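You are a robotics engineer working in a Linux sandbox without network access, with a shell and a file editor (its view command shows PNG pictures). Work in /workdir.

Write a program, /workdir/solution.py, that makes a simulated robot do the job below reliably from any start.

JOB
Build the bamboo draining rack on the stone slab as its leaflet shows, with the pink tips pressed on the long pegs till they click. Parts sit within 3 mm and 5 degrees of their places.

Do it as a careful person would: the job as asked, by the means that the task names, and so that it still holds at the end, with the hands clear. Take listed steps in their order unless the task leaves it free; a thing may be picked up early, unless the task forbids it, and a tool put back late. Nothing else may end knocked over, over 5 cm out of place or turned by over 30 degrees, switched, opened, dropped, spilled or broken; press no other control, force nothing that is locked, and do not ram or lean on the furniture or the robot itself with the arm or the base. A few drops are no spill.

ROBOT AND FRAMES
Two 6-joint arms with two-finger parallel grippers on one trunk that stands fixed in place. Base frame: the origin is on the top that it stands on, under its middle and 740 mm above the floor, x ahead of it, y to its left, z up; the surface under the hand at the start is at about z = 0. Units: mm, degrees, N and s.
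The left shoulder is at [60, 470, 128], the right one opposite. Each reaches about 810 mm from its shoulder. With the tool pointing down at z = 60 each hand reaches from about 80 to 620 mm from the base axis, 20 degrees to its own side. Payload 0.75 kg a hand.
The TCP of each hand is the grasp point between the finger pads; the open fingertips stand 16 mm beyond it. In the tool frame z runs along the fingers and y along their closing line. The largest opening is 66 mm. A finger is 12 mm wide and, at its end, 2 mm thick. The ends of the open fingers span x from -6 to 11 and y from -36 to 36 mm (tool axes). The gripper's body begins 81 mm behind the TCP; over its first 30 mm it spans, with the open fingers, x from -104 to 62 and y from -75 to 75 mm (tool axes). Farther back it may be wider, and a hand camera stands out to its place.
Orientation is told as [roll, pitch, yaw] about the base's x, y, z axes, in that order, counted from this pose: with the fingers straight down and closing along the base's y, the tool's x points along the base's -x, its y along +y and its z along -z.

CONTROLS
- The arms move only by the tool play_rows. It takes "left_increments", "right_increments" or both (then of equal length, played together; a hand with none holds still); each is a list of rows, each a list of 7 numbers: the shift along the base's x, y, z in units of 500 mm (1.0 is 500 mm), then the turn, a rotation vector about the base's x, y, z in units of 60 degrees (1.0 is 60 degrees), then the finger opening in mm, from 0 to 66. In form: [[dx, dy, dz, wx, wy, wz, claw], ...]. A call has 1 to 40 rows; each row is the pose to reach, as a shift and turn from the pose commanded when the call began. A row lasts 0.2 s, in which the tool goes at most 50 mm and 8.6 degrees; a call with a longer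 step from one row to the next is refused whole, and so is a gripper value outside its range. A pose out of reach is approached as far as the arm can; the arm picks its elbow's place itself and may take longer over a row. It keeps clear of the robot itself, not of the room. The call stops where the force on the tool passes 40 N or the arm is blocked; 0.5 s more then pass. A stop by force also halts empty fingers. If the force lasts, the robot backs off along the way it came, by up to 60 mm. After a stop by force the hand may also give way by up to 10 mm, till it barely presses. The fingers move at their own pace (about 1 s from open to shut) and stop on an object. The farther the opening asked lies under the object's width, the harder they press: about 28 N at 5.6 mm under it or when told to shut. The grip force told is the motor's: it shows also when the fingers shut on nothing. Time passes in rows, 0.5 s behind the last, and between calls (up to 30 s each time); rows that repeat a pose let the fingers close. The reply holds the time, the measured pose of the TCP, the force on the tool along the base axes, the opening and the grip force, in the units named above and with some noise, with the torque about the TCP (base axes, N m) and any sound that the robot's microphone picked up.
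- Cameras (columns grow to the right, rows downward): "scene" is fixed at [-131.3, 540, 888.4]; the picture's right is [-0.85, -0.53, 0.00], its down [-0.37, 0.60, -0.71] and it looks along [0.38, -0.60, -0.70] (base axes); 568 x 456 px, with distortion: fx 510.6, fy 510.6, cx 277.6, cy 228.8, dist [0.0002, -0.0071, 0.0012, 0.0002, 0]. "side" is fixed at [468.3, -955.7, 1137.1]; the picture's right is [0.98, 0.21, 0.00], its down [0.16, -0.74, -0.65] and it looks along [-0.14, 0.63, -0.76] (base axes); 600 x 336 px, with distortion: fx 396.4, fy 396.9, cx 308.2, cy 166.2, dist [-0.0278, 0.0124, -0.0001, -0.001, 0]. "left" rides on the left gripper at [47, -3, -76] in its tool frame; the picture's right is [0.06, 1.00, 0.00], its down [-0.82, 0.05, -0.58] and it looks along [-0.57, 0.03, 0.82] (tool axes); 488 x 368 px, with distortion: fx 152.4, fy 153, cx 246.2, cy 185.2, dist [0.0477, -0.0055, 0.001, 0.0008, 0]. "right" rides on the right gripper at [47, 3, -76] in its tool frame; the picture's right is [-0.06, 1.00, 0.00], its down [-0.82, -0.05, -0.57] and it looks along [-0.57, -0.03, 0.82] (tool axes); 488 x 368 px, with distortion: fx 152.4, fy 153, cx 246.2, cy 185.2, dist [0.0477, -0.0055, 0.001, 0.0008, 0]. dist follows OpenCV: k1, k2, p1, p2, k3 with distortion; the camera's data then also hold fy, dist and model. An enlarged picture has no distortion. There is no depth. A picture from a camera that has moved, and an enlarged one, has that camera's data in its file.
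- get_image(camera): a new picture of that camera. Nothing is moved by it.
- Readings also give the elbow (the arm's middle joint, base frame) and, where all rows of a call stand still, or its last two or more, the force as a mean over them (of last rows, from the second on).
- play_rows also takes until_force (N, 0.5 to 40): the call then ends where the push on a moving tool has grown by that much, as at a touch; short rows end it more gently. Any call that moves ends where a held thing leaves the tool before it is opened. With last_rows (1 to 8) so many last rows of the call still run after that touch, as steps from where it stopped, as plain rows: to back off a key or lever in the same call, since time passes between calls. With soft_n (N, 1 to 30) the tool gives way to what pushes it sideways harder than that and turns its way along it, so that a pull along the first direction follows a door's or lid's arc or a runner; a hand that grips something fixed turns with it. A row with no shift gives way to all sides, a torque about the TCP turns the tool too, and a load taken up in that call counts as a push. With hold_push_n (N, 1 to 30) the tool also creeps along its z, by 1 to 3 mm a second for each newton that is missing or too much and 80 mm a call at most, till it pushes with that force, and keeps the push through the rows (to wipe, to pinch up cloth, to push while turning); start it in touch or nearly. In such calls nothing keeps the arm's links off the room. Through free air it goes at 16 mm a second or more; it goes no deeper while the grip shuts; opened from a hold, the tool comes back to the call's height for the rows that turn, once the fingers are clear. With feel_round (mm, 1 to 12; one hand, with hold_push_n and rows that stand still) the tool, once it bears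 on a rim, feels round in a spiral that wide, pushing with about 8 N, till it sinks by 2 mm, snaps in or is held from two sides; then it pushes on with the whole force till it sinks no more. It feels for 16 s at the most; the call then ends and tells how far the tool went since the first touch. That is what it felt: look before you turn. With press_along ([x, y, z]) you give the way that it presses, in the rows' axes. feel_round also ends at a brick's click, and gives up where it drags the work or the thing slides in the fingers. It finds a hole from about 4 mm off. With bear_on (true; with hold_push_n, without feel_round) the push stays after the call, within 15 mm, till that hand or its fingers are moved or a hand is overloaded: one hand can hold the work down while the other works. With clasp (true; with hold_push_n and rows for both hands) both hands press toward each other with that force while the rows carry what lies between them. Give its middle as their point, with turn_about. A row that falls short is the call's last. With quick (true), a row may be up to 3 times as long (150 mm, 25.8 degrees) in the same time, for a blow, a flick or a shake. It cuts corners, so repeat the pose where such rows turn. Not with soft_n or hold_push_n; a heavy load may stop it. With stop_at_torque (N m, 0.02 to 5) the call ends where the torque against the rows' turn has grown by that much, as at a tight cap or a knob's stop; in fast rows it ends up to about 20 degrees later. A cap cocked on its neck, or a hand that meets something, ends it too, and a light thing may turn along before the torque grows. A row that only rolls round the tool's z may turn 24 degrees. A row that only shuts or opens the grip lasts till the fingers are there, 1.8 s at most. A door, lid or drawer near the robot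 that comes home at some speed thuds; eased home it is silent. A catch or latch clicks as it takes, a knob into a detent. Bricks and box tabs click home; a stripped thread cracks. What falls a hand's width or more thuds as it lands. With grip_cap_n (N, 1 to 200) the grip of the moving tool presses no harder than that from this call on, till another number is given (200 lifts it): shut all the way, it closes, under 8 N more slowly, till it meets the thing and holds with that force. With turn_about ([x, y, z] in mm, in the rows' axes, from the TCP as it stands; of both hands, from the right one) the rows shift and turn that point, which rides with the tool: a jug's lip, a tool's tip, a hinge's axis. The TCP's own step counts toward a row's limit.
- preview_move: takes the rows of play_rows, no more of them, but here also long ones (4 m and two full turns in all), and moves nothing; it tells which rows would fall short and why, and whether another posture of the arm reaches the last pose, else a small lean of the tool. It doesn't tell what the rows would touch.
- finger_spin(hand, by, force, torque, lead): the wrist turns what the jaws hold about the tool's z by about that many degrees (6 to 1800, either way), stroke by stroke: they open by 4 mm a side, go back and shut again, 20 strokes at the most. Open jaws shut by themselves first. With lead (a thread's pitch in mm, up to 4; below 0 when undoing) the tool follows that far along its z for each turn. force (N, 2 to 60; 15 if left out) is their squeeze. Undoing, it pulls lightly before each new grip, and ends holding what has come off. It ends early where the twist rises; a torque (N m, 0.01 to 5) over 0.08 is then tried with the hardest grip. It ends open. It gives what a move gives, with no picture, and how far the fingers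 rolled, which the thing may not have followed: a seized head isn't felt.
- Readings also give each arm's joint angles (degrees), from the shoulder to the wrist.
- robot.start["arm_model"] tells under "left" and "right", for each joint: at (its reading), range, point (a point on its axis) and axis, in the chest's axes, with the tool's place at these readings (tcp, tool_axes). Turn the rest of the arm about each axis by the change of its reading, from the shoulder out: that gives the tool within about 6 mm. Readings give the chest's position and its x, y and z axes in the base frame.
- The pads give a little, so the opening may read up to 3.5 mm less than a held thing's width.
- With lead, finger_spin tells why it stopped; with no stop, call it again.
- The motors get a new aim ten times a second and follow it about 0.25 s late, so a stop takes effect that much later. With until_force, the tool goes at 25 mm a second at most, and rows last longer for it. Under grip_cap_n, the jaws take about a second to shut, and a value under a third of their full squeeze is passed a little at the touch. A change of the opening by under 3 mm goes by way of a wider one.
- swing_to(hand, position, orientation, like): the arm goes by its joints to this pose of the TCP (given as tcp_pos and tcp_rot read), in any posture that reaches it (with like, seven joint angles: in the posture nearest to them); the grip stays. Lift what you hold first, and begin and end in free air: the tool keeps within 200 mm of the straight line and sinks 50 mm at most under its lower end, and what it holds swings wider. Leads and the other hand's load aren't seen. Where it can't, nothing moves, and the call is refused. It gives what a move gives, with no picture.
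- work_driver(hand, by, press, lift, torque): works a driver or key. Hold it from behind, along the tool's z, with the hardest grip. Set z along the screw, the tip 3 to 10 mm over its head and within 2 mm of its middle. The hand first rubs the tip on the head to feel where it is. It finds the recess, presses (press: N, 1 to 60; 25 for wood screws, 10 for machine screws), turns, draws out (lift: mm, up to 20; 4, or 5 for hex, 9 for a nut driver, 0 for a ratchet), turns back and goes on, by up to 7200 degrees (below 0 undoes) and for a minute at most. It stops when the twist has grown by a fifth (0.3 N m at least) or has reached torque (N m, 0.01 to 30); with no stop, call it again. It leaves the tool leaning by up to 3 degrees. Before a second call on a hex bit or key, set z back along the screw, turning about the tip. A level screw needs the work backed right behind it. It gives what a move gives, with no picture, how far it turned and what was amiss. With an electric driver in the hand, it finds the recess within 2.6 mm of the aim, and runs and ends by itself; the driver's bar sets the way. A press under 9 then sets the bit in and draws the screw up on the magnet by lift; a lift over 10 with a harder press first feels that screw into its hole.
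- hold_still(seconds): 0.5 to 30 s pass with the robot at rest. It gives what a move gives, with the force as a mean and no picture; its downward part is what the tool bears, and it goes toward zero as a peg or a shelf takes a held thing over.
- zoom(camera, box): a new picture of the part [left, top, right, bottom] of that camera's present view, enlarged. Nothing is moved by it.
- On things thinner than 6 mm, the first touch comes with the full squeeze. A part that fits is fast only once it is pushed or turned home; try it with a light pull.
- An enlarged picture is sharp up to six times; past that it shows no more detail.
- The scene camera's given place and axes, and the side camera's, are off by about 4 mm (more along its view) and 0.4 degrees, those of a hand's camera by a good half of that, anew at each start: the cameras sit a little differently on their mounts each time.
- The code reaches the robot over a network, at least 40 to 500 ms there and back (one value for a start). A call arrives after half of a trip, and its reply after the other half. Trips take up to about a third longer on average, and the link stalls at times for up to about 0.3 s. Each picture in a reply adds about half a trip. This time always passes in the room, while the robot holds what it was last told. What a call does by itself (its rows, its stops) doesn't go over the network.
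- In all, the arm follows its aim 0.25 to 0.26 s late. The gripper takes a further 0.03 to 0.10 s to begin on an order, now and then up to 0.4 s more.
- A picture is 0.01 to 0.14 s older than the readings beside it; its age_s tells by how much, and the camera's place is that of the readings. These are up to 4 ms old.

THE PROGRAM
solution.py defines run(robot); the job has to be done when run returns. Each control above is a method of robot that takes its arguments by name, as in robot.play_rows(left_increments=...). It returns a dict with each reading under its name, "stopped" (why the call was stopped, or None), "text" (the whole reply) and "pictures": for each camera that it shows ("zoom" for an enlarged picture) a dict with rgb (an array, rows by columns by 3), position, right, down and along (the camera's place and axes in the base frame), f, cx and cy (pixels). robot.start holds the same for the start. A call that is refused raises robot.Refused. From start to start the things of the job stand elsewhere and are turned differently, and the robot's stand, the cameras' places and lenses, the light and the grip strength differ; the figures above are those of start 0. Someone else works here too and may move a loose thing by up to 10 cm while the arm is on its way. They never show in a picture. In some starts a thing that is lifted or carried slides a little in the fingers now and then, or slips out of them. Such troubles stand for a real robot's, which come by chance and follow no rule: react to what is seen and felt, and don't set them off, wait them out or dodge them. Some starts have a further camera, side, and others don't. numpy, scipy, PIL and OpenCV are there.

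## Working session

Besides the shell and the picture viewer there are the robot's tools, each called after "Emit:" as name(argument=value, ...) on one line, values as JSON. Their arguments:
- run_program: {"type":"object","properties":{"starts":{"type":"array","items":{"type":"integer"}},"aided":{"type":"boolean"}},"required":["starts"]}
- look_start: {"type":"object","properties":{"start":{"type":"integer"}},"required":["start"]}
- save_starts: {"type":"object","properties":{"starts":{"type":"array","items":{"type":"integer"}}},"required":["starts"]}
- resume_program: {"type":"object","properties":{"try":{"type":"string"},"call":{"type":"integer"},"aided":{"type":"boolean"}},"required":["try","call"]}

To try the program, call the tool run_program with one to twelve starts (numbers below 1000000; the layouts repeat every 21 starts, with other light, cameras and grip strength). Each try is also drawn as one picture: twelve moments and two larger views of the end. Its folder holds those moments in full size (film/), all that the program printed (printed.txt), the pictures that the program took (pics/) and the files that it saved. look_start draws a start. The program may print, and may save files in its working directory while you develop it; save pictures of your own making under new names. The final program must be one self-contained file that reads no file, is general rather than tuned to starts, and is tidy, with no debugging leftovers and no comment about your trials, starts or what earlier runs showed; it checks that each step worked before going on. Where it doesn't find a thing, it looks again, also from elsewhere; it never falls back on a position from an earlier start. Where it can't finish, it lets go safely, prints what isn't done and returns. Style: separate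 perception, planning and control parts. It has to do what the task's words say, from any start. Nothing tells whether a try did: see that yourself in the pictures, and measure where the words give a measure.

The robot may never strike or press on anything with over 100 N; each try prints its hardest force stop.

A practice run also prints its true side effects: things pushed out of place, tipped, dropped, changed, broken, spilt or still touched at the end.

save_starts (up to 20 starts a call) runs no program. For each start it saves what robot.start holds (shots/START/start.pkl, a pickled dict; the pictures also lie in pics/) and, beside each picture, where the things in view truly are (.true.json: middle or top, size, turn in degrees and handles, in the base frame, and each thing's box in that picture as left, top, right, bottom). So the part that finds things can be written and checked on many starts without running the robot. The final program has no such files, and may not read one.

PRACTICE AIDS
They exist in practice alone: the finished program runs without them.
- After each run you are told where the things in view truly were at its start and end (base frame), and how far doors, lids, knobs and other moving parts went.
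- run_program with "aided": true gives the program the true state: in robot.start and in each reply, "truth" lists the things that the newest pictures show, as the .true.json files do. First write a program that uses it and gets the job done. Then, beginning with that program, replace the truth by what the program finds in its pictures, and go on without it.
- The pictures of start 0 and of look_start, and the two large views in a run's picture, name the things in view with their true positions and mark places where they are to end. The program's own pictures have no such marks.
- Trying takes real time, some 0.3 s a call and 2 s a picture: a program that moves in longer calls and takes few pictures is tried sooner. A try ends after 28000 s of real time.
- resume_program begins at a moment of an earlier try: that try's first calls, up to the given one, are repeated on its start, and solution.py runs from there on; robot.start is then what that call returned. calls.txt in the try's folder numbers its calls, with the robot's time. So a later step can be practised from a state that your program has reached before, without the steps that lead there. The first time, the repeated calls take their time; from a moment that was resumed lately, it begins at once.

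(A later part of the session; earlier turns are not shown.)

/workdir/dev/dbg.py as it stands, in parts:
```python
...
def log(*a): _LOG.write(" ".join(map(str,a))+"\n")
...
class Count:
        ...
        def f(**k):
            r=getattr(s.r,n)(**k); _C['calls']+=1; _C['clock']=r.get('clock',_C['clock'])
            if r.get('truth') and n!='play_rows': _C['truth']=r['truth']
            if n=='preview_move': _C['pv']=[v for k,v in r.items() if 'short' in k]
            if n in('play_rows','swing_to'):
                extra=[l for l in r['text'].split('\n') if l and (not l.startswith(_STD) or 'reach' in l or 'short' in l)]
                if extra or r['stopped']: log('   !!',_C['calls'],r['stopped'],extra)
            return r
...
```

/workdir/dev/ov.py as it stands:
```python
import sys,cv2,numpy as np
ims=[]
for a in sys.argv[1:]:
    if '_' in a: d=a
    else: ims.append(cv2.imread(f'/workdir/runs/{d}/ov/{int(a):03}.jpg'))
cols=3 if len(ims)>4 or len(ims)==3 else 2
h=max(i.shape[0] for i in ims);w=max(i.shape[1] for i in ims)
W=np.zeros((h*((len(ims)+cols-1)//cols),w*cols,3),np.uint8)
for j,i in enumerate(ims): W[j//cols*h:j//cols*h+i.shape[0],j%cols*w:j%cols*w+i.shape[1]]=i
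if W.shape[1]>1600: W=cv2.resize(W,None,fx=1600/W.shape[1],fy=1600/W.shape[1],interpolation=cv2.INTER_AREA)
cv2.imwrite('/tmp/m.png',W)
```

Emit:
run_program(starts=[0,1,2,3,4,5,6,7,8,17], aided=true)

```text
start 0: the program ran to its end; ended at 1650 s after 871 calls; force stops 0; side effects: none; picture: runs/030_start0/film.png
truly, at the start (base frame, mm): drip slab middle [293.0, -137.0, 11.0], turned -90.0 degrees; notched rail middle [417.0, -115.0, 19.0], turned -86.0 degrees; notched rail middle [472.0, -82.0, 19.0], turned -91.0 degrees; cross bar middle [191.0, 161.0, 10.0], turned -7.0 degrees; cross bar middle [286.0, 211.0, 10.0], turned -172.0 degrees; cross bar middle [148.0, -175.0, 10.0], turned 165.0 degrees; cross bar middle [346.0, 143.0, 10.0], turned 8.0 degrees; long peg middle [208.0, -347.0, 69.0], turned -108.0 degrees; long peg middle [248.0, -359.0, 69.0], turned -108.0 degrees; long peg middle [287.0, -372.0, 69.0], turned -108.0 degrees; long peg middle [326.0, -384.0, 69.0], turned -108.0 degrees; short peg middle [195.0, -389.0, 46.0], turned -108.0 degrees; short peg middle [234.0, -401.0, 46.0], turned -108.0 degrees; short peg middle [273.0, -414.0, 46.0], turned -108.0 degrees; short peg middle [312.0, -426.0, 46.0], turned -108.0 degrees; cup plate middle [517.0, 214.0, 7.0], turned 177.0 degrees
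truly, at the end (base frame, mm): drip slab middle [293.0, -137.0, 11.0], turned -90.0 degrees; notched rail middle [342.0, -137.0, 33.0], turned -90.0 degrees; notched rail middle [242.0, -138.0, 33.0], turned -90.0 degrees; cross bar middle [292.0, -93.0, 34.0], turned 91.0 degrees; cross bar middle [292.0, -48.0, 34.0], turned -90.0 degrees; cross bar middle [292.0, -138.0, 34.0], turned 90.0 degrees; cross bar middle [291.0, -3.0, 34.0], turned -90.0 degrees; long peg middle [342.0, -47.0, 83.0], turned -74.0 degrees; long peg middle [341.0, -3.0, 83.0], turned -13.0 degrees; long peg middle [241.0, -48.0, 83.0], turned -60.0 degrees; long peg middle [241.0, -3.0, 83.0], turned -14.0 degrees; short peg middle [343.0, -138.0, 60.0], turned -59.0 degrees; short peg middle [242.0, -138.0, 60.0], turned -11.0 degrees; short peg middle [242.0, -93.0, 60.0], turned 1.0 degrees; short peg middle [342.0, -92.0, 60.0], turned 1.0 degrees; cup plate middle [293.0, -233.0, 45.0], turned -89.0 degrees
stuck cup a cup can't be found
open: {'cup': 1} 871 1650

start 1: the program ran to its end; ended at 1655 s after 858 calls; force stops 0; side effects: none; picture: runs/030_start1/film.png
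truly, at the start (base frame, mm): drip slab middle [300.0, -145.0, 11.0], turned -89.0 degrees; notched rail middle [429.0, -116.0, 19.0], turned -94.0 degrees; notched rail middle [477.0, -135.0, 19.0], turned -90.0 degrees; cross bar middle [107.0, 49.0, 10.0], turned 2.0 degrees; cross bar middle [266.0, 166.0, 10.0], turned 8.0 degrees; cross bar middle [316.0, 154.0, 10.0], turned 3.0 degrees; cross bar middle [166.0, -1.0, 10.0], turned 164.0 degrees; long peg middle [219.0, -350.0, 69.0], turned -97.0 degrees; long peg middle [260.0, -354.0, 69.0], turned -97.0 degrees; long peg middle [301.0, -359.0, 69.0], turned -97.0 degrees; long peg middle [341.0, -364.0, 69.0], turned -97.0 degrees; short peg middle [214.0, -393.0, 46.0], turned -97.0 degrees; short peg middle [255.0, -398.0, 46.0], turned -97.0 degrees; short peg middle [295.0, -403.0, 46.0], turned -97.0 degrees; short peg middle [336.0, -408.0, 46.0], turned -97.0 degrees; cup plate middle [430.0, 138.0, 7.0], turned -23.0 degrees
truly, at the end (base frame, mm): drip slab middle [300.0, -145.0, 11.0], turned -89.0 degrees; notched rail middle [350.0, -144.0, 33.0], turned -90.0 degrees; notched rail middle [250.0, -145.0, 33.0], turned -90.0 degrees; cross bar middle [300.0, -145.0, 34.0], turned -90.0 degrees; cross bar middle [300.0, -55.0, 34.0], turned 90.0 degrees; cross bar middle [299.0, -10.0, 34.0], turned 91.0 degrees; cross bar middle [299.0, -100.0, 34.0], turned 90.0 degrees; long peg middle [349.0, -9.0, 83.0], turned -42.0 degrees; long peg middle [249.0, -55.0, 83.0], turned -169.0 degrees; long peg middle [249.0, -10.0, 83.0], turned -12.0 degrees; long peg middle [349.0, -54.0, 83.0], turned -15.0 degrees; short peg middle [208.0, -406.0, 46.0], turned -96.0 degrees; short peg middle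 [249.0, -411.0, 46.0], turned -96.0 degrees; short peg middle [290.0, -415.0, 46.0], turned -96.0 degrees; short peg middle [331.0, -419.0, 46.0], turned -96.0 degrees; cup plate middle [300.0, -240.0, 45.0], turned -89.0 degrees
stuck tip too many setbacks with a tip
giving up: too many setbacks with a tip
open: {'tip': 1, 'short peg': 4, 'cup': 1} 858 1655

start 2: the program ran to its end; ended at 1114 s after 624 calls; force stops 0; side effects: none; picture: runs/030_start2/film.png
truly, at the start (base frame, mm): drip slab middle [274.0, -134.0, 11.0], turned -85.0 degrees; notched rail middle [430.0, -123.0, 19.0], turned -88.0 degrees; notched rail middle [477.0, -135.0, 19.0], turned -90.0 degrees; cross bar middle [179.0, 132.0, 10.0], turned -20.0 degrees; cross bar middle [294.0, 172.0, 10.0], turned 2.0 degrees; cross bar middle [334.0, 130.0, 10.0], turned 0.0 degrees; cross bar middle [376.0, 149.0, 10.0], turned 0.0 degrees; long peg middle [238.0, -341.0, 69.0], turned -90.0 degrees; long peg middle [279.0, -341.0, 69.0], turned -90.0 degrees; long peg middle [320.0, -341.0, 69.0], turned -90.0 degrees; long peg middle [361.0, -341.0, 69.0], turned -90.0 degrees; short peg middle [238.0, -385.0, 46.0], turned -90.0 degrees; short peg middle [279.0, -385.0, 46.0], turned -90.0 degrees; short peg middle [320.0, -385.0, 46.0], turned -90.0 degrees; short peg middle [361.0, -385.0, 46.0], turned -90.0 degrees; cup plate middle [454.0, 125.0, 7.0], turned 7.0 degrees
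truly, at the end (base frame, mm): drip slab middle [274.0, -134.0, 11.0], turned -85.0 degrees; notched rail middle [323.0, -129.0, 33.0], turned -85.0 degrees; notched rail middle [224.0, -138.0, 33.0], turned -85.0 degrees; cross bar middle [274.0, -134.0, 34.0], turned 95.0 degrees; cross bar middle [266.0, -44.0, 34.0], turned 95.0 degrees; cross bar middle [270.0, -89.0, 34.0], turned 95.0 degrees; cross bar middle [262.0, 1.0, 34.0], turned 95.0 degrees; long peg middle [304.0, -93.0, 50.0], turned 7.0 degrees; long peg middle [271.0, -342.0, 69.0], turned -91.0 degrees; long peg middle [312.0, -342.0, 69.0], turned -91.0 degrees; long peg middle [354.0, -343.0, 69.0], turned -91.0 degrees; short peg middle [320.0, -84.0, 60.0], turned -68.0 degrees; short peg middle [324.0, -129.0, 60.0], turned -103.0 degrees; short peg middle [224.0, -139.0, 60.0], turned -100.0 degrees; short peg middle [220.0, -93.0, 60.0], turned -149.0 degrees; cup plate middle [203.0, 63.0, 7.0], turned 93.0 degrees
stuck plate too many setbacks with a plate
stuck long peg a long peg can't be found
open: {'plate': 1, 'long peg': 4, 'tip': 4} 624 1114

start 3: the program ran to its end; ended at 1542 s after 809 calls; force stops 0; side effects: none; picture: runs/030_start3/film.png
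truly, at the start (base frame, mm): drip slab middle [141.0, -187.0, 11.0], turned -165.0 degrees; notched rail middle [387.0, -15.0, 19.0], turned -92.0 degrees; notched rail middle [482.0, -127.0, 19.0], turned -91.0 degrees; cross bar middle [231.0, 112.0, 10.0], turned -177.0 degrees; cross bar middle [274.0, 168.0, 10.0], turned -3.0 degrees; cross bar middle [331.0, 45.0, 10.0], turned -1.0 degrees; cross bar middle [141.0, 38.0, 10.0], turned 165.0 degrees; long peg middle [319.0, -347.0, 69.0], turned -92.0 degrees; long peg middle [360.0, -349.0, 69.0], turned -92.0 degrees; long peg middle [401.0, -350.0, 69.0], turned -92.0 degrees; long peg middle [442.0, -351.0, 69.0], turned -92.0 degrees; short peg middle [317.0, -391.0, 46.0], turned -92.0 degrees; short peg middle [358.0, -393.0, 46.0], turned -92.0 degrees; short peg middle [399.0, -394.0, 46.0], turned -92.0 degrees; short peg middle [440.0, -395.0, 46.0], turned -92.0 degrees; cup plate middle [460.0, 129.0, 7.0], turned 5.0 degrees
truly, at the end (base frame, mm): drip slab middle [141.0, -187.0, 11.0], turned -165.0 degrees; notched rail middle [127.0, -139.0, 33.0], turned -165.0 degrees; notched rail middle [154.0, -236.0, 33.0], turned -165.0 degrees; cross bar middle [140.0, -187.0, 34.0], turned -165.0 degrees; cross bar middle [184.0, -176.0, 34.0], turned 15.0 degrees; cross bar middle [227.0, -164.0, 34.0], turned -165.0 degrees; cross bar middle [270.0, -152.0, 34.0], turned -165.0 degrees; long peg middle [240.0, -212.0, 83.0], turned -91.0 degrees; long peg middle [284.0, -200.0, 83.0], turned -44.0 degrees; long peg middle [257.0, -103.0, 83.0], turned -62.0 degrees; long peg middle [214.0, -115.0, 83.0], turned -30.0 degrees; short peg middle [170.0, -127.0, 60.0], turned -89.0 degrees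; short peg middle [197.0, -224.0, 60.0], turned -89.0 degrees; short peg middle [153.0, -236.0, 60.0], turned -73.0 degrees; short peg middle [127.0, -139.0, 60.0], turned -60.0 degrees; cup plate middle [49.0, -212.0, 45.0], turned 15.0 degrees
stuck cup a cup can't be found
open: {'cup': 1} 809 1542

start 4: the program ran to its end; ended at 2017 s after 930 calls; force stops 0; side effects: none; picture: runs/030_start4/film.png
truly, at the start (base frame, mm): drip slab middle [308.0, -130.0, 11.0], turned -88.0 degrees; notched rail middle [428.0, -170.0, 19.0], turned -88.0 degrees; notched rail middle [476.0, -169.0, 19.0], turned -89.0 degrees; cross bar middle [241.0, 198.0, 10.0], turned 141.0 degrees; cross bar middle [148.0, 114.0, 10.0], turned 180.0 degrees; cross bar middle [337.0, 124.0, 10.0], turned 3.0 degrees; cross bar middle [393.0, 130.0, 10.0], turned -5.0 degrees; long peg middle [205.0, -333.0, 69.0], turned -107.0 degrees; long peg middle [244.0, -345.0, 69.0], turned -107.0 degrees; long peg middle [283.0, -357.0, 69.0], turned -107.0 degrees; long peg middle [322.0, -369.0, 69.0], turned -107.0 degrees; short peg middle [192.0, -375.0, 46.0], turned -107.0 degrees; short peg middle [231.0, -387.0, 46.0], turned -107.0 degrees; short peg middle [270.0, -399.0, 46.0], turned -107.0 degrees; short peg middle [309.0, -411.0, 46.0], turned -107.0 degrees; cup plate middle [464.0, 151.0, 7.0], turned -1.0 degrees
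truly, at the end (base frame, mm): drip slab middle [308.0, -130.0, 11.0], turned -88.0 degrees; notched rail middle [357.0, -128.0, 33.0], turned -87.0 degrees; notched rail middle [257.0, -132.0, 33.0], turned -88.0 degrees; cross bar middle [303.0, -40.0, 34.0], turned -88.0 degrees; cross bar middle [307.0, -130.0, 34.0], turned 92.0 degrees; cross bar middle [306.0, -85.0, 34.0], turned 92.0 degrees; cross bar middle [301.0, 5.0, 34.0], turned 92.0 degrees; long peg middle [351.0, 7.0, 83.0], turned -29.0 degrees; long peg middle [353.0, -38.0, 83.0], turned -40.0 degrees; long peg middle [251.0, 3.0, 83.0], turned -40.0 degrees; long peg middle [253.0, -42.0, 83.0], turned -31.0 degrees; short peg middle [357.0, -128.0, 60.0], turned -72.0 degrees; short peg middle [255.0, -88.0, 60.0], turned -177.0 degrees; short peg middle [257.0, -132.0, 60.0], turned 26.0 degrees; short peg middle [355.0, -83.0, 60.0], turned -164.0 degrees; cup plate middle [311.0, -225.0, 45.0], turned 92.0 degrees
open: {} 930 2017

start 5: the program ran to its end; ended at 1868 s after 939 calls; force stops 0; side effects: none; picture: runs/030_start5/film.png
truly, at the start (base frame, mm): drip slab middle [300.0, -135.0, 11.0], turned -90.0 degrees; notched rail middle [418.0, -200.0, 19.0], turned -89.0 degrees; notched rail middle [484.0, -171.0, 19.0], turned -86.0 degrees; cross bar middle [216.0, 148.0, 10.0], turned -18.0 degrees; cross bar middle [282.0, 131.0, 10.0], turned -176.0 degrees; cross bar middle [52.0, 158.0, 10.0], turned 18.0 degrees; cross bar middle [358.0, 114.0, 10.0], turned 2.0 degrees; long peg middle [248.0, -361.0, 69.0], turned -91.0 degrees; long peg middle [289.0, -361.0, 69.0], turned -91.0 degrees; long peg middle [330.0, -362.0, 69.0],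 turned -91.0 degrees; long peg middle [371.0, -363.0, 69.0], turned -91.0 degrees; short peg middle [247.0, -405.0, 46.0], turned -91.0 degrees; short peg middle [288.0, -405.0, 46.0], turned -91.0 degrees; short peg middle [329.0, -406.0, 46.0], turned -91.0 degrees; short peg middle [370.0, -407.0, 46.0], turned -91.0 degrees; cup plate middle [457.0, 86.0, 7.0], turned -13.0 degrees
truly, at the end (base frame, mm): drip slab middle [300.0, -135.0, 11.0], turned -90.0 degrees; notched rail middle [250.0, -135.0, 33.0], turned -90.0 degrees; notched rail middle [350.0, -135.0, 33.0], turned -90.0 degrees; cross bar middle [300.0, -135.0, 34.0], turned 90.0 degrees; cross bar middle [300.0, 0.0, 34.0], turned 90.0 degrees; cross bar middle [300.0, -90.0, 34.0], turned 90.0 degrees; cross bar middle [300.0, -45.0, 34.0], turned 90.0 degrees; long peg middle [350.0, -45.0, 83.0], turned 127.0 degrees; long peg middle [349.0, 0.0, 83.0], turned -28.0 degrees; long peg middle [249.0, 0.0, 83.0], turned -30.0 degrees; long peg middle [250.0, -45.0, 83.0], turned -13.0 degrees; short peg middle [350.0, -90.0, 60.0], turned -13.0 degrees; short peg middle [249.0, -90.0, 60.0], turned -13.0 degrees; short peg middle [249.0, -135.0, 60.0], turned -29.0 degrees; short peg middle [350.0, -135.0, 60.0], turned -14.0 degrees; cup plate middle [300.0, -230.0, 45.0], turned 90.0 degrees
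stuck cup a cup can't be found
open: {'cup': 1} 939 1868

start 6: the program ran to its end; ended at 1509 s after 900 calls; force stops 0; side effects: none; picture: runs/030_start6/film.png
truly, at the start (base frame, mm): drip slab middle [300.0, -135.0, 11.0], turned -90.0 degrees; notched rail middle [411.0, -127.0, 19.0], turned -92.0 degrees; notched rail middle [480.0, -138.0, 19.0], turned -92.0 degrees; cross bar middle [113.0, 191.0, 10.0], turned 46.0 degrees; cross bar middle [316.0, 134.0, 10.0], turned 25.0 degrees; cross bar middle [124.0, -16.0, 10.0], turned 46.0 degrees; cross bar middle [473.0, 112.0, 10.0], turned 88.0 degrees; long peg middle [274.0, -355.0, 69.0], turned -102.0 degrees; long peg middle [314.0, -363.0, 69.0], turned -102.0 degrees; long peg middle [355.0, -372.0, 69.0], turned -102.0 degrees; long peg middle [395.0, -381.0, 69.0], turned -102.0 degrees; short peg middle [265.0, -398.0, 46.0], turned -102.0 degrees; short peg middle [305.0, -406.0, 46.0], turned -102.0 degrees; short peg middle [345.0, -415.0, 46.0], turned -102.0 degrees; short peg middle [385.0, -424.0, 46.0], turned -102.0 degrees; cup plate middle [536.0, 194.0, 7.0], turned 84.0 degrees
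truly, at the end (base frame, mm): drip slab middle [300.0, -135.0, 11.0], turned -90.0 degrees; notched rail middle [350.0, -135.0, 33.0], turned -90.0 degrees; notched rail middle [250.0, -135.0, 33.0], turned -90.0 degrees; cross bar middle [300.0, -90.0, 34.0], turned 90.0 degrees; cross bar middle [300.0, -45.0, 34.0], turned 90.0 degrees; cross bar middle [300.0, -135.0, 34.0], turned -90.0 degrees; cross bar middle [300.0, 0.0, 34.0], turned 90.0 degrees; long peg middle [350.0, 0.0, 83.0], turned -27.0 degrees; long peg middle [250.0, 0.0, 83.0], turned -27.0 degrees; long peg middle [350.0, -45.0, 83.0], turned -27.0 degrees; long peg middle [250.0, -45.0, 83.0], turned 123.0 degrees; short peg middle [263.0, -397.0, 46.0], turned -103.0 degrees; short peg middle [303.0, -406.0, 46.0], turned -103.0 degrees; short peg middle [343.0, -415.0, 46.0], turned -103.0 degrees; short peg middle [384.0, -424.0, 46.0], turned -103.0 degrees; cup plate middle [300.0, -230.0, 45.0], turned -90.0 degrees
stuck tip too many setbacks with a tip
giving up: too many setbacks with a tip
open: {'tip': 1, 'short peg': 4, 'cup': 1} 900 1509

start 7: the program ran to its end; ended at 1612 s after 833 calls; force stops 0; side effects: none; picture: runs/030_start7/film.png
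truly, at the start (base frame, mm): drip slab middle [300.0, -135.0, 11.0], turned -90.0 degrees; notched rail middle [430.0, -138.0, 19.0], turned -86.0 degrees; notched rail middle [490.0, -118.0, 19.0], turned -92.0 degrees; cross bar middle [133.0, -68.0, 10.0], turned 136.0 degrees; cross bar middle [114.0, 103.0, 10.0], turned -19.0 degrees; cross bar middle [410.0, 91.0, 10.0], turned -88.0 degrees; cross bar middle [261.0, 165.0, 10.0], turned 150.0 degrees; long peg middle [260.0, -383.0, 69.0], turned -67.0 degrees; long peg middle [298.0, -367.0, 69.0], turned -67.0 degrees; long peg middle [335.0, -352.0, 69.0], turned -67.0 degrees; long peg middle [373.0, -336.0, 69.0], turned -67.0 degrees; short peg middle [277.0, -424.0, 46.0], turned -67.0 degrees; short peg middle [315.0, -408.0, 46.0], turned -67.0 degrees; short peg middle [352.0, -392.0, 46.0], turned -67.0 degrees; short peg middle [390.0, -376.0, 46.0], turned -67.0 degrees; cup plate middle [514.0, 194.0, 7.0], turned 93.0 degrees
truly, at the end (base frame, mm): drip slab middle [300.0, -135.0, 11.0], turned -90.0 degrees; notched rail middle [350.0, -135.0, 33.0], turned -90.0 degrees; notched rail middle [250.0, -135.0, 33.0], turned -90.0 degrees; cross bar middle [300.0, -135.0, 34.0], turned 90.0 degrees; cross bar middle [299.0, -90.0, 34.0], turned -90.0 degrees; cross bar middle [300.0, -45.0, 34.0], turned -90.0 degrees; cross bar middle [300.0, 0.0, 34.0], turned 90.0 degrees; long peg middle [349.0, 0.0, 83.0], turned -30.0 degrees; long peg middle [350.0, -45.0, 83.0], turned -14.0 degrees; long peg middle [250.0, 0.0, 83.0], turned -32.0 degrees; long peg middle [344.0, -183.0, 56.0], turned 19.0 degrees; short peg middle [350.0, -90.0, 60.0], turned 13.0 degrees; short peg middle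 [302.0, -412.0, 46.0], turned -67.0 degrees; short peg middle [339.0, -396.0, 46.0], turned -67.0 degrees; short peg middle [455.0, -282.0, 6.0], turned -63.0 degrees; cup plate middle [300.0, -230.0, 45.0], turned -90.0 degrees
stuck long peg a long peg can't be found
stuck short peg a short peg can't be found
open: {'long peg': 1, 'tip': 1, 'short peg': 3} 833 1612

start 8: the program ran to its end; ended at 765 s after 283 calls; force stops 0; side effects: none; picture: runs/030_start8/film.png
truly, at the start (base frame, mm): drip slab middle [271.0, -127.0, 11.0], turned -82.0 degrees; notched rail middle [419.0, -133.0, 19.0], turned -95.0 degrees; notched rail middle [477.0, -135.0, 19.0], turned -90.0 degrees; cross bar middle [136.0, 213.0, 10.0], turned -150.0 degrees; cross bar middle [238.0, 167.0, 10.0], turned 27.0 degrees; cross bar middle [341.0, 135.0, 10.0], turned -4.0 degrees; cross bar middle [446.0, 146.0, 10.0], turned -20.0 degrees; long peg middle [210.0, -340.0, 69.0], turned -86.0 degrees; long peg middle [251.0, -338.0, 69.0], turned -86.0 degrees; long peg middle [292.0, -335.0, 69.0], turned -86.0 degrees; long peg middle [333.0, -332.0, 69.0], turned -86.0 degrees; short peg middle [213.0, -384.0, 46.0], turned -86.0 degrees; short peg middle [254.0, -382.0, 46.0], turned -86.0 degrees; short peg middle [295.0, -379.0, 46.0], turned -86.0 degrees; short peg middle [336.0, -376.0, 46.0], turned -86.0 degrees; cup plate middle [579.0, 145.0, 7.0], turned -60.0 degrees
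truly, at the end (base frame, mm): drip slab middle [271.0, -127.0, 11.0], turned -82.0 degrees; notched rail middle [321.0, -120.0, 33.0], turned -82.0 degrees; notched rail middle [222.0, -133.0, 33.0], turned -82.0 degrees; cross bar middle [260.0, -37.0, 34.0], turned 98.0 degrees; cross bar middle [266.0, -82.0, 34.0], turned 98.0 degrees; cross bar middle [271.0, -127.0, 34.0], turned 98.0 degrees; cross bar middle [343.0, 76.0, 10.0], turned -154.0 degrees; long peg middle [210.0, -340.0, 69.0], turned -86.0 degrees; long peg middle [251.0, -338.0, 69.0], turned -86.0 degrees; long peg middle [292.0, -335.0, 69.0], turned -86.0 degrees; long peg middle [333.0, -332.0, 69.0], turned -86.0 degrees; short peg middle [213.0, -384.0, 46.0], turned -86.0 degrees; short peg middle [254.0, -382.0, 46.0], turned -86.0 degrees; short peg middle [295.0, -379.0, 46.0], turned -86.0 degrees; short peg middle [336.0, -376.0, 46.0], turned -86.0 degrees; cup plate middle [579.0, 145.0, 7.0], turned -60.0 degrees
stuck bar too many setbacks with a bar
giving up: too many setbacks with a bar
open: {'bar': 1, 'plate': 1, 'long peg': 4, 'tip': 4, 'short peg': 4, 'cup': 1} 283 765

start 17: the program ran to its end; ended at 1403 s after 819 calls; force stops 0; side effects: none; picture: runs/030_start17/film.png
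truly, at the start (base frame, mm): drip slab middle [299.0, -142.0, 11.0], turned -92.0 degrees; notched rail middle [427.0, -150.0, 19.0], turned -86.0 degrees; notched rail middle [488.0, -115.0, 19.0], turned -88.0 degrees; cross bar middle [234.0, 139.0, 10.0], turned 8.0 degrees; cross bar middle [282.0, 130.0, 10.0], turned 0.0 degrees; cross bar middle [405.0, 114.0, 10.0], turned 16.0 degrees; cross bar middle [151.0, 10.0, 10.0], turned -18.0 degrees; long peg middle [202.0, -353.0, 69.0], turned -86.0 degrees; long peg middle [243.0, -350.0, 69.0], turned -86.0 degrees; long peg middle [284.0, -347.0, 69.0], turned -86.0 degrees; long peg middle [325.0, -344.0, 69.0], turned -86.0 degrees; short peg middle [205.0, -397.0, 46.0], turned -86.0 degrees; short peg middle [246.0, -394.0, 46.0], turned -86.0 degrees; short peg middle [287.0, -391.0, 46.0], turned -86.0 degrees; short peg middle [328.0, -388.0, 46.0], turned -86.0 degrees; cup plate middle [527.0, 149.0, 7.0], turned 80.0 degrees
truly, at the end (base frame, mm): drip slab middle [299.0, -142.0, 11.0], turned -92.0 degrees; notched rail middle [349.0, -144.0, 33.0], turned -92.0 degrees; notched rail middle [249.0, -141.0, 33.0], turned -92.0 degrees; cross bar middle [300.0, -97.0, 34.0], turned 88.0 degrees; cross bar middle [302.0, -52.0, 34.0], turned 88.0 degrees; cross bar middle [303.0, -8.0, 34.0], turned -92.0 degrees; cross bar middle [298.0, -142.0, 34.0], turned -92.0 degrees; long peg middle [353.0, -9.0, 83.0], turned -44.0 degrees; long peg middle [253.0, -6.0, 83.0], turned -30.0 degrees; long peg middle [352.0, -54.0, 83.0], turned -35.0 degrees; long peg middle [252.0, -51.0, 83.0], turned -31.0 degrees; short peg middle [350.0, -99.0, 60.0], turned -2.0 degrees; short peg middle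 [249.0, -140.0, 60.0], turned -21.0 degrees; short peg middle [349.0, -144.0, 60.0], turned -31.0 degrees; short peg middle [250.0, -96.0, 60.0], turned 178.0 degrees; cup plate middle [295.0, -238.0, 45.0], turned 88.0 degrees
open: {} 819 1403
```

```bash
cd /workdir; cat > dev/drops.sh <<'EOF'
#!/bin/bash
for d in /workdir/runs/$1_start*; do echo "-- ${d##*_}"; grep -a '^DROP\|^##\|FOUND\|^STUCK' $d/log.txt | grep -av 'slipped out' | sed 's/ \[(.*//; s/setback: //; s/## //; s/ t[0-9]* / /; s/the //g; s/\[ */[/g; s/  */ /g; s/\.[0-9][0-9]* / /g' | cut -c1-${2:-60} | tr '\n' '|' | cut -c1-${3:-900}; echo; done
EOF
chmod +x dev/drops.sh; dev/drops.sh 030 48 760
```

```text
-- start0
DROP bar c221 [329 56 72.12]| FOUND [338 85 9.45] [0. 0 1. ]|DROP long peg c340 [318 -156 150.44]| FOUND [379 -156 32.81] [-0 0 -0.41]|DROP tip c537 [372 -129 171.75]| FOUND [430 -148 9.09] [-1. 0. 0.04] []|DROP cup c769 [343 -279 119.01]|STUCK cup a cup can't be found|

-- start1
DROP rail c85 [469 -133 52.44]| FOUND [469 -134 12. ] [-0. 0. 1.]|c257 bar doesn't go in|DROP long peg c431 [266 -285. 129.99]| FOUND [305 -360 28.66] [-1. 0. 0.02]|c586 tip doesn't go in|c601 tip doesn't go in|c617 tip doesn't go in|c633 tip doesn't go in|c650 tip doesn't go in|c666 tip doesn't go in|c682 tip doesn't go in|c697 tip doesn't go in|c714 tip doesn't go in|c731 tip doesn't go in|c747 tip doesn't go in|c764 tip doesn't go in|c779 tip doesn't go in|c794 tip doesn't go in|c810 tip doesn't go in|c826 tip doesn't go in|c842 tip doesn't go in|STUCK tip too many setbacks with a tip|c843 giving up too many setbacks with a tip|

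-- start17
DROP rail c118 [469 -103 74.43]| FOUND [490 -109 12. ] [-0. 0. 1.]|c160 bar isn't where it was| FOUND [130 61 10. ] [-0. -0. 1.]|DROP bar c238 [373 59 73.05]| FOUND [390 83 9.83] [-0. 0 1. ]|DROP plate c323 [464 93 93 ]| FOUND [528 154 7. ] [0. 0. 1.]|DROP short peg c666 [186 -93 140.71]| FOUND [229 -157 54 ] [0. -0. 1.]|DROP cup c784 [435 -370 100.41]| FOUND [435 -370 52 ] [-0. -0. 1.] []|

-- start2
DROP bar c173 [297 20 79.31]| FOUND [312 65 26.93] [-0 0 -0.08]|DROP plate c323 [157 71 64.23]| FOUND [203 63 6.42] [-0. 0 1. ]|c347 no arm can bring a plate to its place|c348 no arm can bring a plate to its place|c349 no arm can bring a plate to its place|c350 no arm can bring a plate to its place|c351 no arm can bring a plate to its place|c352 no arm can bring a plate to its place|c353 no arm can bring a plate to its place|c354 no arm can bring a plate to its place|c355 no arm can bring a plate to its place|c356 no arm can bring a plate to its place|c357 no arm can bring a plate to its place|c358 no arm can bring a plate to its place|STUCK plate too many setbacks with a plate|DROP long peg c373 [344 -70 209.77]|STUCK long peg a long peg can't be fo

-- start3
DROP tip c506 [478 -342 176.44]| FOUND [497 -355 8.86] [-0 0. 1. ] []|DROP cup c707 [91 -184 288.77]|STUCK cup a cup can't be found|

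-- start4
DROP plate c253 [335 54 60.59]| FOUND [355 66 15.02] [0 0 0.99]|DROP tip c486 [241 -117 171.62]| FOUND [187 -157 9.78] [-1. 0. -0.01] []|c532 tip doesn't go in|c548 tip doesn't go in|c564 tip doesn't go in|c579 tip doesn't go in|c594 tip doesn't go in|c609 tip doesn't go in|c624 tip doesn't go in|c640 tip doesn't go in|c655 tip doesn't go in|DROP short peg c776 [205 -114 109.09]| FOUND [186 -151 3 ] [-1. -0. -0.01]|

-- start5
DROP bar c201 [289 96 74.83]| FOUND [306 135 10.15] [0. 1. 0.02]|DROP plate c312 [271 18 65.04]| FOUND [374 52 33.91] [0 0 0.92]|DROP long peg c384 [315 -265 209. ]| FOUND [292 -301 16 ] [-0 0. 0.14]|DROP tip c607 [389 -458 168.21]| FOUND [342 -478 8.37] [0 -0. -1. ] []|DROP cup c837 [569 -413 114 ]|STUCK cup a cup can't be found|

-- start6
DROP bar c171 [392 14 103.43]| FOUND [471 104 10. ] [0. -0. 1.]|DROP plate c279 [312 29 94.65]| FOUND [397 69 7.02] [0. -0 1. ]|c380 right arm doesn't get to its aim|DROP long peg c476 [238 -75 134.65]| FOUND [201 -176 18.35] [-0 -0 0.39]|DROP tip c563 [210 -44 171.61]| FOUND [176 -97 9.79] [-0 -0 1. ] []|c665 tip doesn't go in|c681 tip doesn't go in|c696 tip doesn't go in|c712 tip doesn't go in|c728 tip doesn't go in|c743 tip doesn't go in|c759 tip doesn't go in|c774 tip doesn't go in|c789 tip doesn't go in|c804 tip doesn't go in|c820 tip doesn't go in|c835 tip doesn't go in|c851 tip doesn't go in|c867 tip doesn't go in|c883 tip doesn't go in|STUCK tip too many setbacks with a tip|c884 giving up too many setbacks with a tip|

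-- start7
c246 plate isn't where it was| FOUND [559 254 7. ] [-0. -0. 1.]|DROP long peg c406 [330 -172 130.89]| FOUND [298 -97 56.33] [-1. -0. -0.02]|c439 long peg isn't where it was|STUCK long peg a long peg can't be found|DROP tip c608 [557 -303 179.14]| FOUND [564 -393 9.25] [-0. -0. 1.] []|DROP short peg c686 [413 -241 141.45]|STUCK short peg a short peg can't be found|DROP cup c796 [99 -290 100 ]| FOUND [99 -289 52 ] [-0. -0. 1.] []|

-- start8
DROP rail c114 [385 -97 74.26]| FOUND [474 -131 12. ] [0. 0. 1.]|DROP bar c191 [329 49 92.15]| FOUND [342 81 9.39] [-0. 0 -1. ]|c264 no arm can bring a bar to its place|c265 no arm can bring a bar to its place|c266 no arm can bring a bar to its place|c267 no arm can bring a bar to its place|c268 no arm can bring a bar to its place|c269 no arm can bring a bar to its place|c270 no arm can bring a bar to its place|c271 no arm can bring a bar to its place|c272 no arm can bring a bar to its place|c273 no arm can bring a bar to its place|c274 no arm can bring a bar to its place|c275 no arm can bring a bar to its place|c276 no arm can bring a bar to its place|c277 no arm can bring a bar to its place|c278 no arm can bring a bar to its place|STUCK bar too man
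```

```bash
cd /workdir; cat dev/f.sh; . dev/f.sh; grep -a 'checkpoint' runs/030_start1/log.txt | sed -n '14,24p' | tr '\n' ' '; awk '/c586 t/{print; exit} /== checkpoint/{s=""} {s=s"\n"$0} END{print s}' runs/030_start1/log.txt | cut -c1-170 | tail -32
```

```text
f () { awk -v a=$3 -v b=$4 '/^== checkpoint/{c=$3} {if(c>=a&&c<b)print}' runs/$1_start$2/log.txt | grep -av "merit\|^    look" | cut -c1-${5:-150}; }
== checkpoint 419 long peg == checkpoint 451 long peg == checkpoint 478 tip == checkpoint 507 tip == checkpoint 535 tip == checkpoint 564 tip == checkpoint 587 tip == checkpoint 602 tip == checkpoint 618 tip == checkpoint 634 tip == checkpoint 651 tip ## c586 t1069 setback: the tip doesn't go in

== checkpoint 564 tip
PICK c566 t1017 right tip at [ 247. -483.    0.] cost 4.8 tilt 12 yaw 60 spin -60 aside 10 at [ 9. -5.  4.] tool [ 0.21  0.   -0.98]
    look 569 r f152 0.2s ra7 ho0 S9 S0 S0 ti9
    look 570 r f464 0.1s ti4
   glide w56.8 F[-0.  0.  0.] off[ 0.46 -0.02  0.12] dq [ 0.09 -0.08  0.13 -0.1  -0.06 -0.09]
  held [-0.03 -9.97  0.21  0.05 -0.06 -0.25] w15.9 F[ 1. -0.  0.] off[ 0.45 -0.22  0.22]
    look 576 r f152 0.3s sl9 ra9 ra9 pl9 ba7 ba8 ba4 ba8 L2 L9 ti9 ti7 ti7
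    look 576 r f446 0.4s sl9 ra9 ra9 ba9 ba9 ba9 ba9 L1 L8 ti9
   SIGHT3 tip 0.87 slid [ 0.38 -0.    0.07 -0.05 -1.31 -0.01]
 INSERT [  0.    0.  116.2] stretch 0.91 w15.9 F[1. 2. 1.] err[ 1.04 -2.61 32.34  0.31 -0.81  0.11]
    look 580 r f152 0.2s sl9 ra9 ra9 ba9 ba9 ba8 ba6 L9 L9 ti9 ti9 ti6 ti9
    look 580 r f457 0.2s sl9 ra9 ra9 ba9 ba6 ba9 L9 L3 L9 L8 ti7 ti9
    look 580 r f152 0.2s sl9 ra9 ra9 ba9 ba9 ba8 ba6 L9 L9 ti9 ti9 ti7 ti9
    look 580 r f457 0.2s sl9 ra9 ra9 ba9 ba6 ba9 L9 L3 L9 L8 ti8 ti9
   SIGHT2 tip 0.70 slid [ 0.19 -0.   -0.3  -0.03 -0.42 -0.01]
   glide w15.9 F[-0. -2.  0.] err[-1.1   0.3  14.51  0.1  -0.21  0.17] dq [-0.11  0.41 -0.32  0.01  0.15  0.05]
    look 582 r f403 0.3s sl9 ra9 ra8 ba9 ba6 ba9 L9 L2 L8 L8 ti8 ti9
   glide w15.9 F[-1. -3. -2.] err[-0.06  1.2  12.91  0.15 -0.16  0.14] dq [-0.11  0.07  0.22 -0.07 -0.09  0.04]
   glide w15.9 F[-0. -0. -0.] err[-0.65  0.19 10.37 -0.04  0.31 -0.01] dq [-0.02 -0.17  0.07 -0.08 -0.2  -0.01]
   lower 4.799999999999997 w15.9 F[0. 2. 4.] err[ 0.24  0.07  8.68  0.05 -0.32 -0.06]
   feel w15.9 F[-1. -1.  5.] err[-0.92  0.47  8.37  0.32 -0.25 -0.1 ]
  inserted False w15.9 F[-1. -1.  5.] err[-0.92  0.47  8.37  0.32 -0.25 -0.1 ]
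  recover w15.9 F[-1. -1.  5.] err[-0.92  0.47  8.37  0.32 -0.25 -0.1 ]
```

```bash
cd /workdir; ls runs/030_start1/ov | awk -F. '$1>562 && $1<620' | tr '\n' ' '; python3 dev/ov.py 030_start1 569 570 576 580 582 597
```

```text
564.jpg 569.jpg 570.jpg 576.jpg 580.jpg 582.jpg 592.jpg 596.jpg 598.jpg 607.jpg 611.jpg 613.jpg [ WARN:0@0.035] global loadsave.cpp:275 findDecoder imread_('/workdir/runs/030_start1/ov/597.jpg'): can't open/read file: check file path/integrity
Traceback (most recent call last):
  File "/workdir/dev/ov.py", line 7, in <module>
    h=max(i.shape[0] for i in ims);w=max(i.shape[1] for i in ims)
  File "/workdir/dev/ov.py", line 7, in <genexpr>
    h=max(i.shape[0] for i in ims);w=max(i.shape[1] for i in ims)
          ^^^^^^^
AttributeError: 'NoneType' object has no attribute 'shape'
```

View /tmp/m.png

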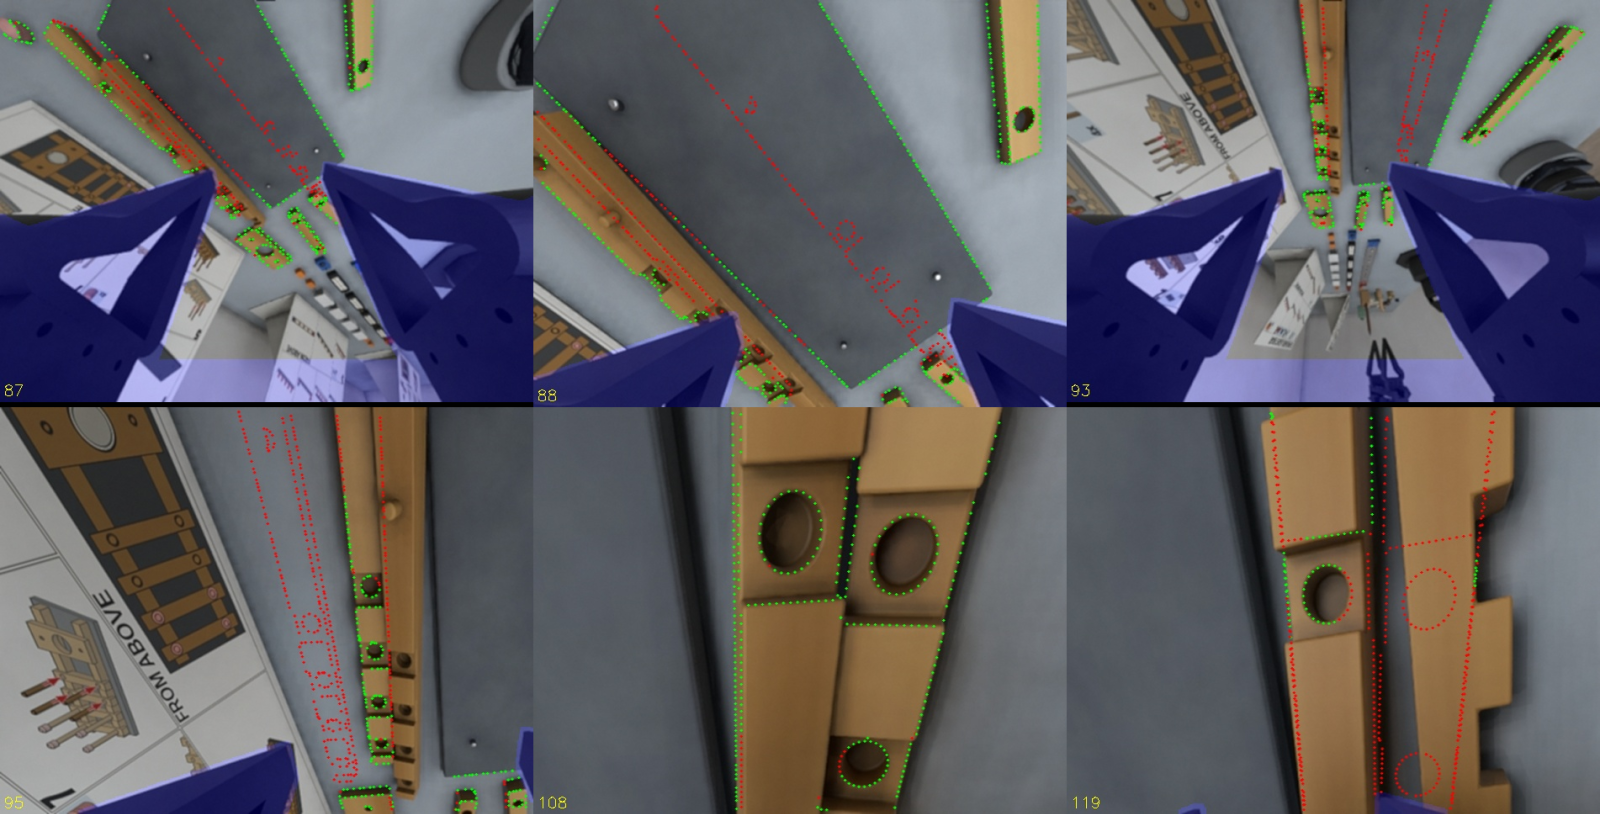

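```bash
cd /workdir; cat > dev/ov.py <<'EOF'
import sys,cv2,numpy as np,os
# ov.py RUN n n n [RUN n n ...] -> /tmp/m.png (nearest existing overlay)
ims=[]
for a in sys.argv[1:]:
    if '_' in a: run=a; have=[int(f[:-4]) for f in os.listdir(f'/workdir/runs/{run}/ov')]
    else: ims.append(cv2.imread(f'/workdir/runs/{run}/ov/{min(have,key=lambda h:abs(h-int(a))):03}.jpg'))
k=float(os.environ.get('K',.7)); ims=[cv2.resize(i,None,fx=k,fy=k,interpolation=cv2.INTER_AREA) for i in ims]; cols=int(os.environ.get('C',3))
h=max(i.shape[0] for i in ims);w=max(i.shape[1] for i in ims)
W=np.zeros((h*((len(ims)+cols-1)//cols),w*min(cols,len(ims)),3),np.uint8)
for j,i in enumerate(ims): W[j//cols*h:j//cols*h+i.shape[0],j%cols*w:j%cols*w+i.shape[1]]=i
cv2.imwrite('/tmp/m.png',W)
EOF
python3 dev/ov.py 030_start1 569 570 576 580 582 598
```

```text
(no output)
```

View /tmp/m.png

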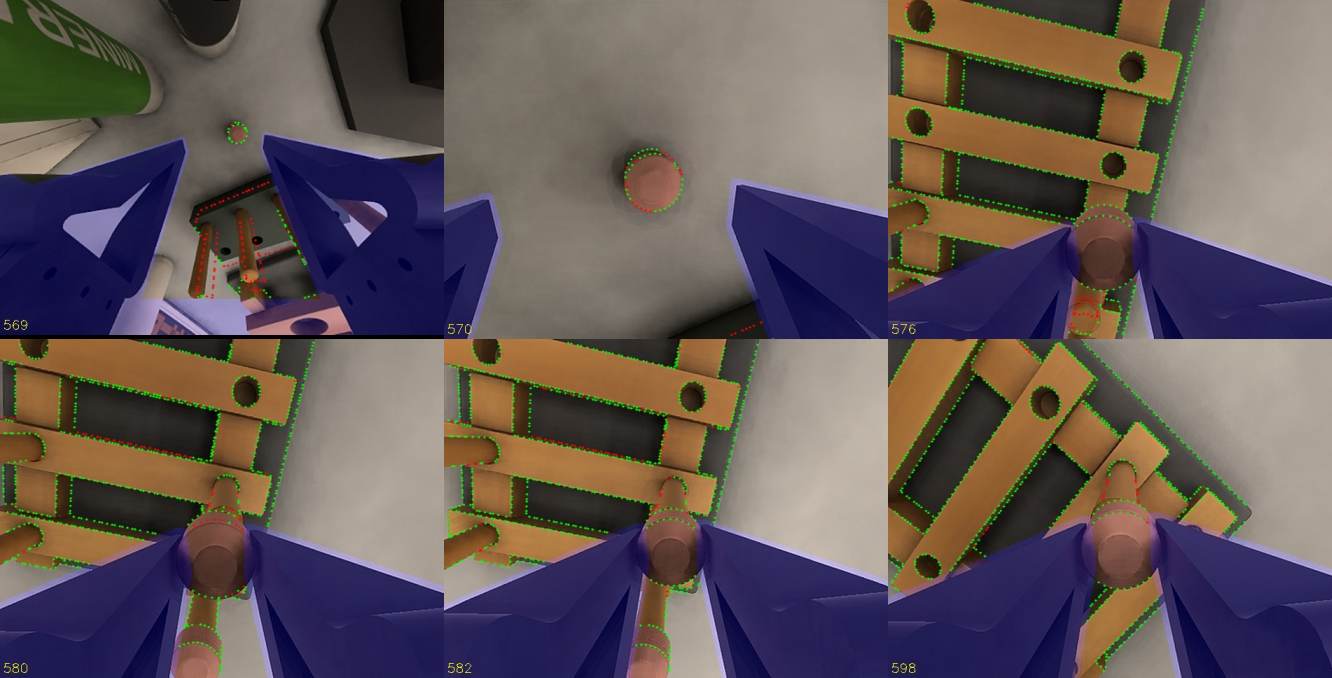

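```bash
cd /workdir; awk '/DROP long peg/{p=1} p{print} /checkpoint 478/{exit}' runs/030_start1/log.txt | cut -c1-150 | grep -av 'glide\|lower' | head -48; python3 dev/ov.py 030_start1 441 446 456 457 463 467
```

```text
DROP long peg c431 [ 266.51 -285.    129.99]
  recover w0.0 F[-1. -1. -1.] off[-0.1  -0.08  0.31]
## c432 t756 setback: the long peg has slipped out of the fingers
SEEK long peg [ 266.51 -285.09    0.  ] [([348.0, -9.0, 83.0], -41.0, 0), ([310.0, -363.0, 32.0], -97.0, 90), ([248.0, -10.0, 83.0], -13.0, 0), ([348.
    look 436 r f152 0.2s ra6 ra6 pl9 ba6 ba7 ho9 L5 L0 L5 S9 S9 S9 S9 ti9 ti9 ti5
    look 437 r f465 0.3s ra9 ra9 pl9 ba9 ba9 ba4 ho1 L0 S9 ti6
    look 438 r f465 0.2s ra8 ra9 pl9 ho4 L0 S9 S9 S9 ti9 ti6
   frames 0.5s [ 511. -248.   31.][-0.7 -0.5  0.5] [ 359. -366.   17.][-0.7 -0.   0.7]
    look 442 r f152 0.1s ra8 pl9 ba8 ba9 ba7 ba7 L9 L9 cu9
    look 443 r f453 0.1s ra9 pl9 ba9 ba9 ba9 ba9 L9 L9
    look 444 r f471 0.1s ra9 pl9 ba9
   frames 1.1s [ 304. -360.   34.][-1.   0.1  0. ]
    look 448 r f152 0.3s sl9 ra4 ra6 pl8 ba9 ba9 ba3 ba5 ho8 L0 L9 S9 S9 cu7 ti9 ti9 ti9
    look 449 r f470 0.2s sl9 ra9 ra9 pl9 ba9 ba9 ba9 ho3 L0 S9 S9 ti9
    look 450 r f465 0.3s sl9 ra9 pl9 ho6 L0 S9 S9 S9 S9 ti9 ti9
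   frames 1.7s [ 304. -361.   34.][ 1.  -0.1 -0.1] [ 306. -362.   43.][ 0.9 -0.1 -0.3] [ 321. -365.   55.][-0.7  0.   0.7]
   merit long peg [ 304.93 -360.02   22.48] [-1.   -0.    0.01] [0.6  0.67]
   merit long peg [ 305.24 -360.38   28.66] [-1.    0.    0.02] [0.84 0.81]
 FOUND [ 305.24 -360.38   28.66] [-1.    0.    0.02] [([348.0, -9.0, 83.0], -41.0, 0), ([310.0, -363.0, 32.0], -97.0, 90), ([248.0, -10.0, 83.0], -13.
== checkpoint 451 long peg
PICK c453 t773 right long peg at [ 367. -368.   28.] cost 19.6 tilt 60 yaw -178 spin 195 aside -0 at [ 3.  1. 94.] tool [ 0.47  0.26 -0.84]
    look 456 r f152 0.1s ra9 pl9 ho9 L5 S9 S9 ti9 ti9
    look 457 r f434 0.1s ho9 L9 S9 S9 ti9
  held [ 0.15 -0.02  0.67 -0.13  0.11 -0.08] w10.5 F[-0. -1. -0.] off[-0.36  0.63  0.37]
    look 463 r f152 0.1s L6 L6
    look 463 r f467 0.1s ba9 L9 L9
   SIGHT3 long peg 0.81 slid [-0.74  0.03  0.14  0.05 -1.46 -0.1 ]
 INSERT [-90. -50.  20.] stretch 0.66 w10.5 F[-3. -2.  0.] err[-2.44  1.79 41.96  0.09  0.42  0.06]
    look 467 r f152 0.3s ba9 L9 L6 L5
    look 467 r f406 0.1s ba9 L9 L9
   SIGHT2 long peg 0.81 slid [-0.04  0.01 -0.03  0.01 -0.01 -0.03]
    look 469 r f413 0.1s ra9 ba8 L9 L9
  inserted True w10.5 F[-0.  0.  2.] err[-0.53 -0.9  -0.77  0.02  0.11 -0.03]
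  released
    look 478 r f311 0.2s L5 L9
  RESULT long peg [-0.43 -0.48  0.56 -0.11  0.4   0.19] true-belief [ 5.81 -1.26] z[20.0, 145.0]
== checkpoint 478 tip
```

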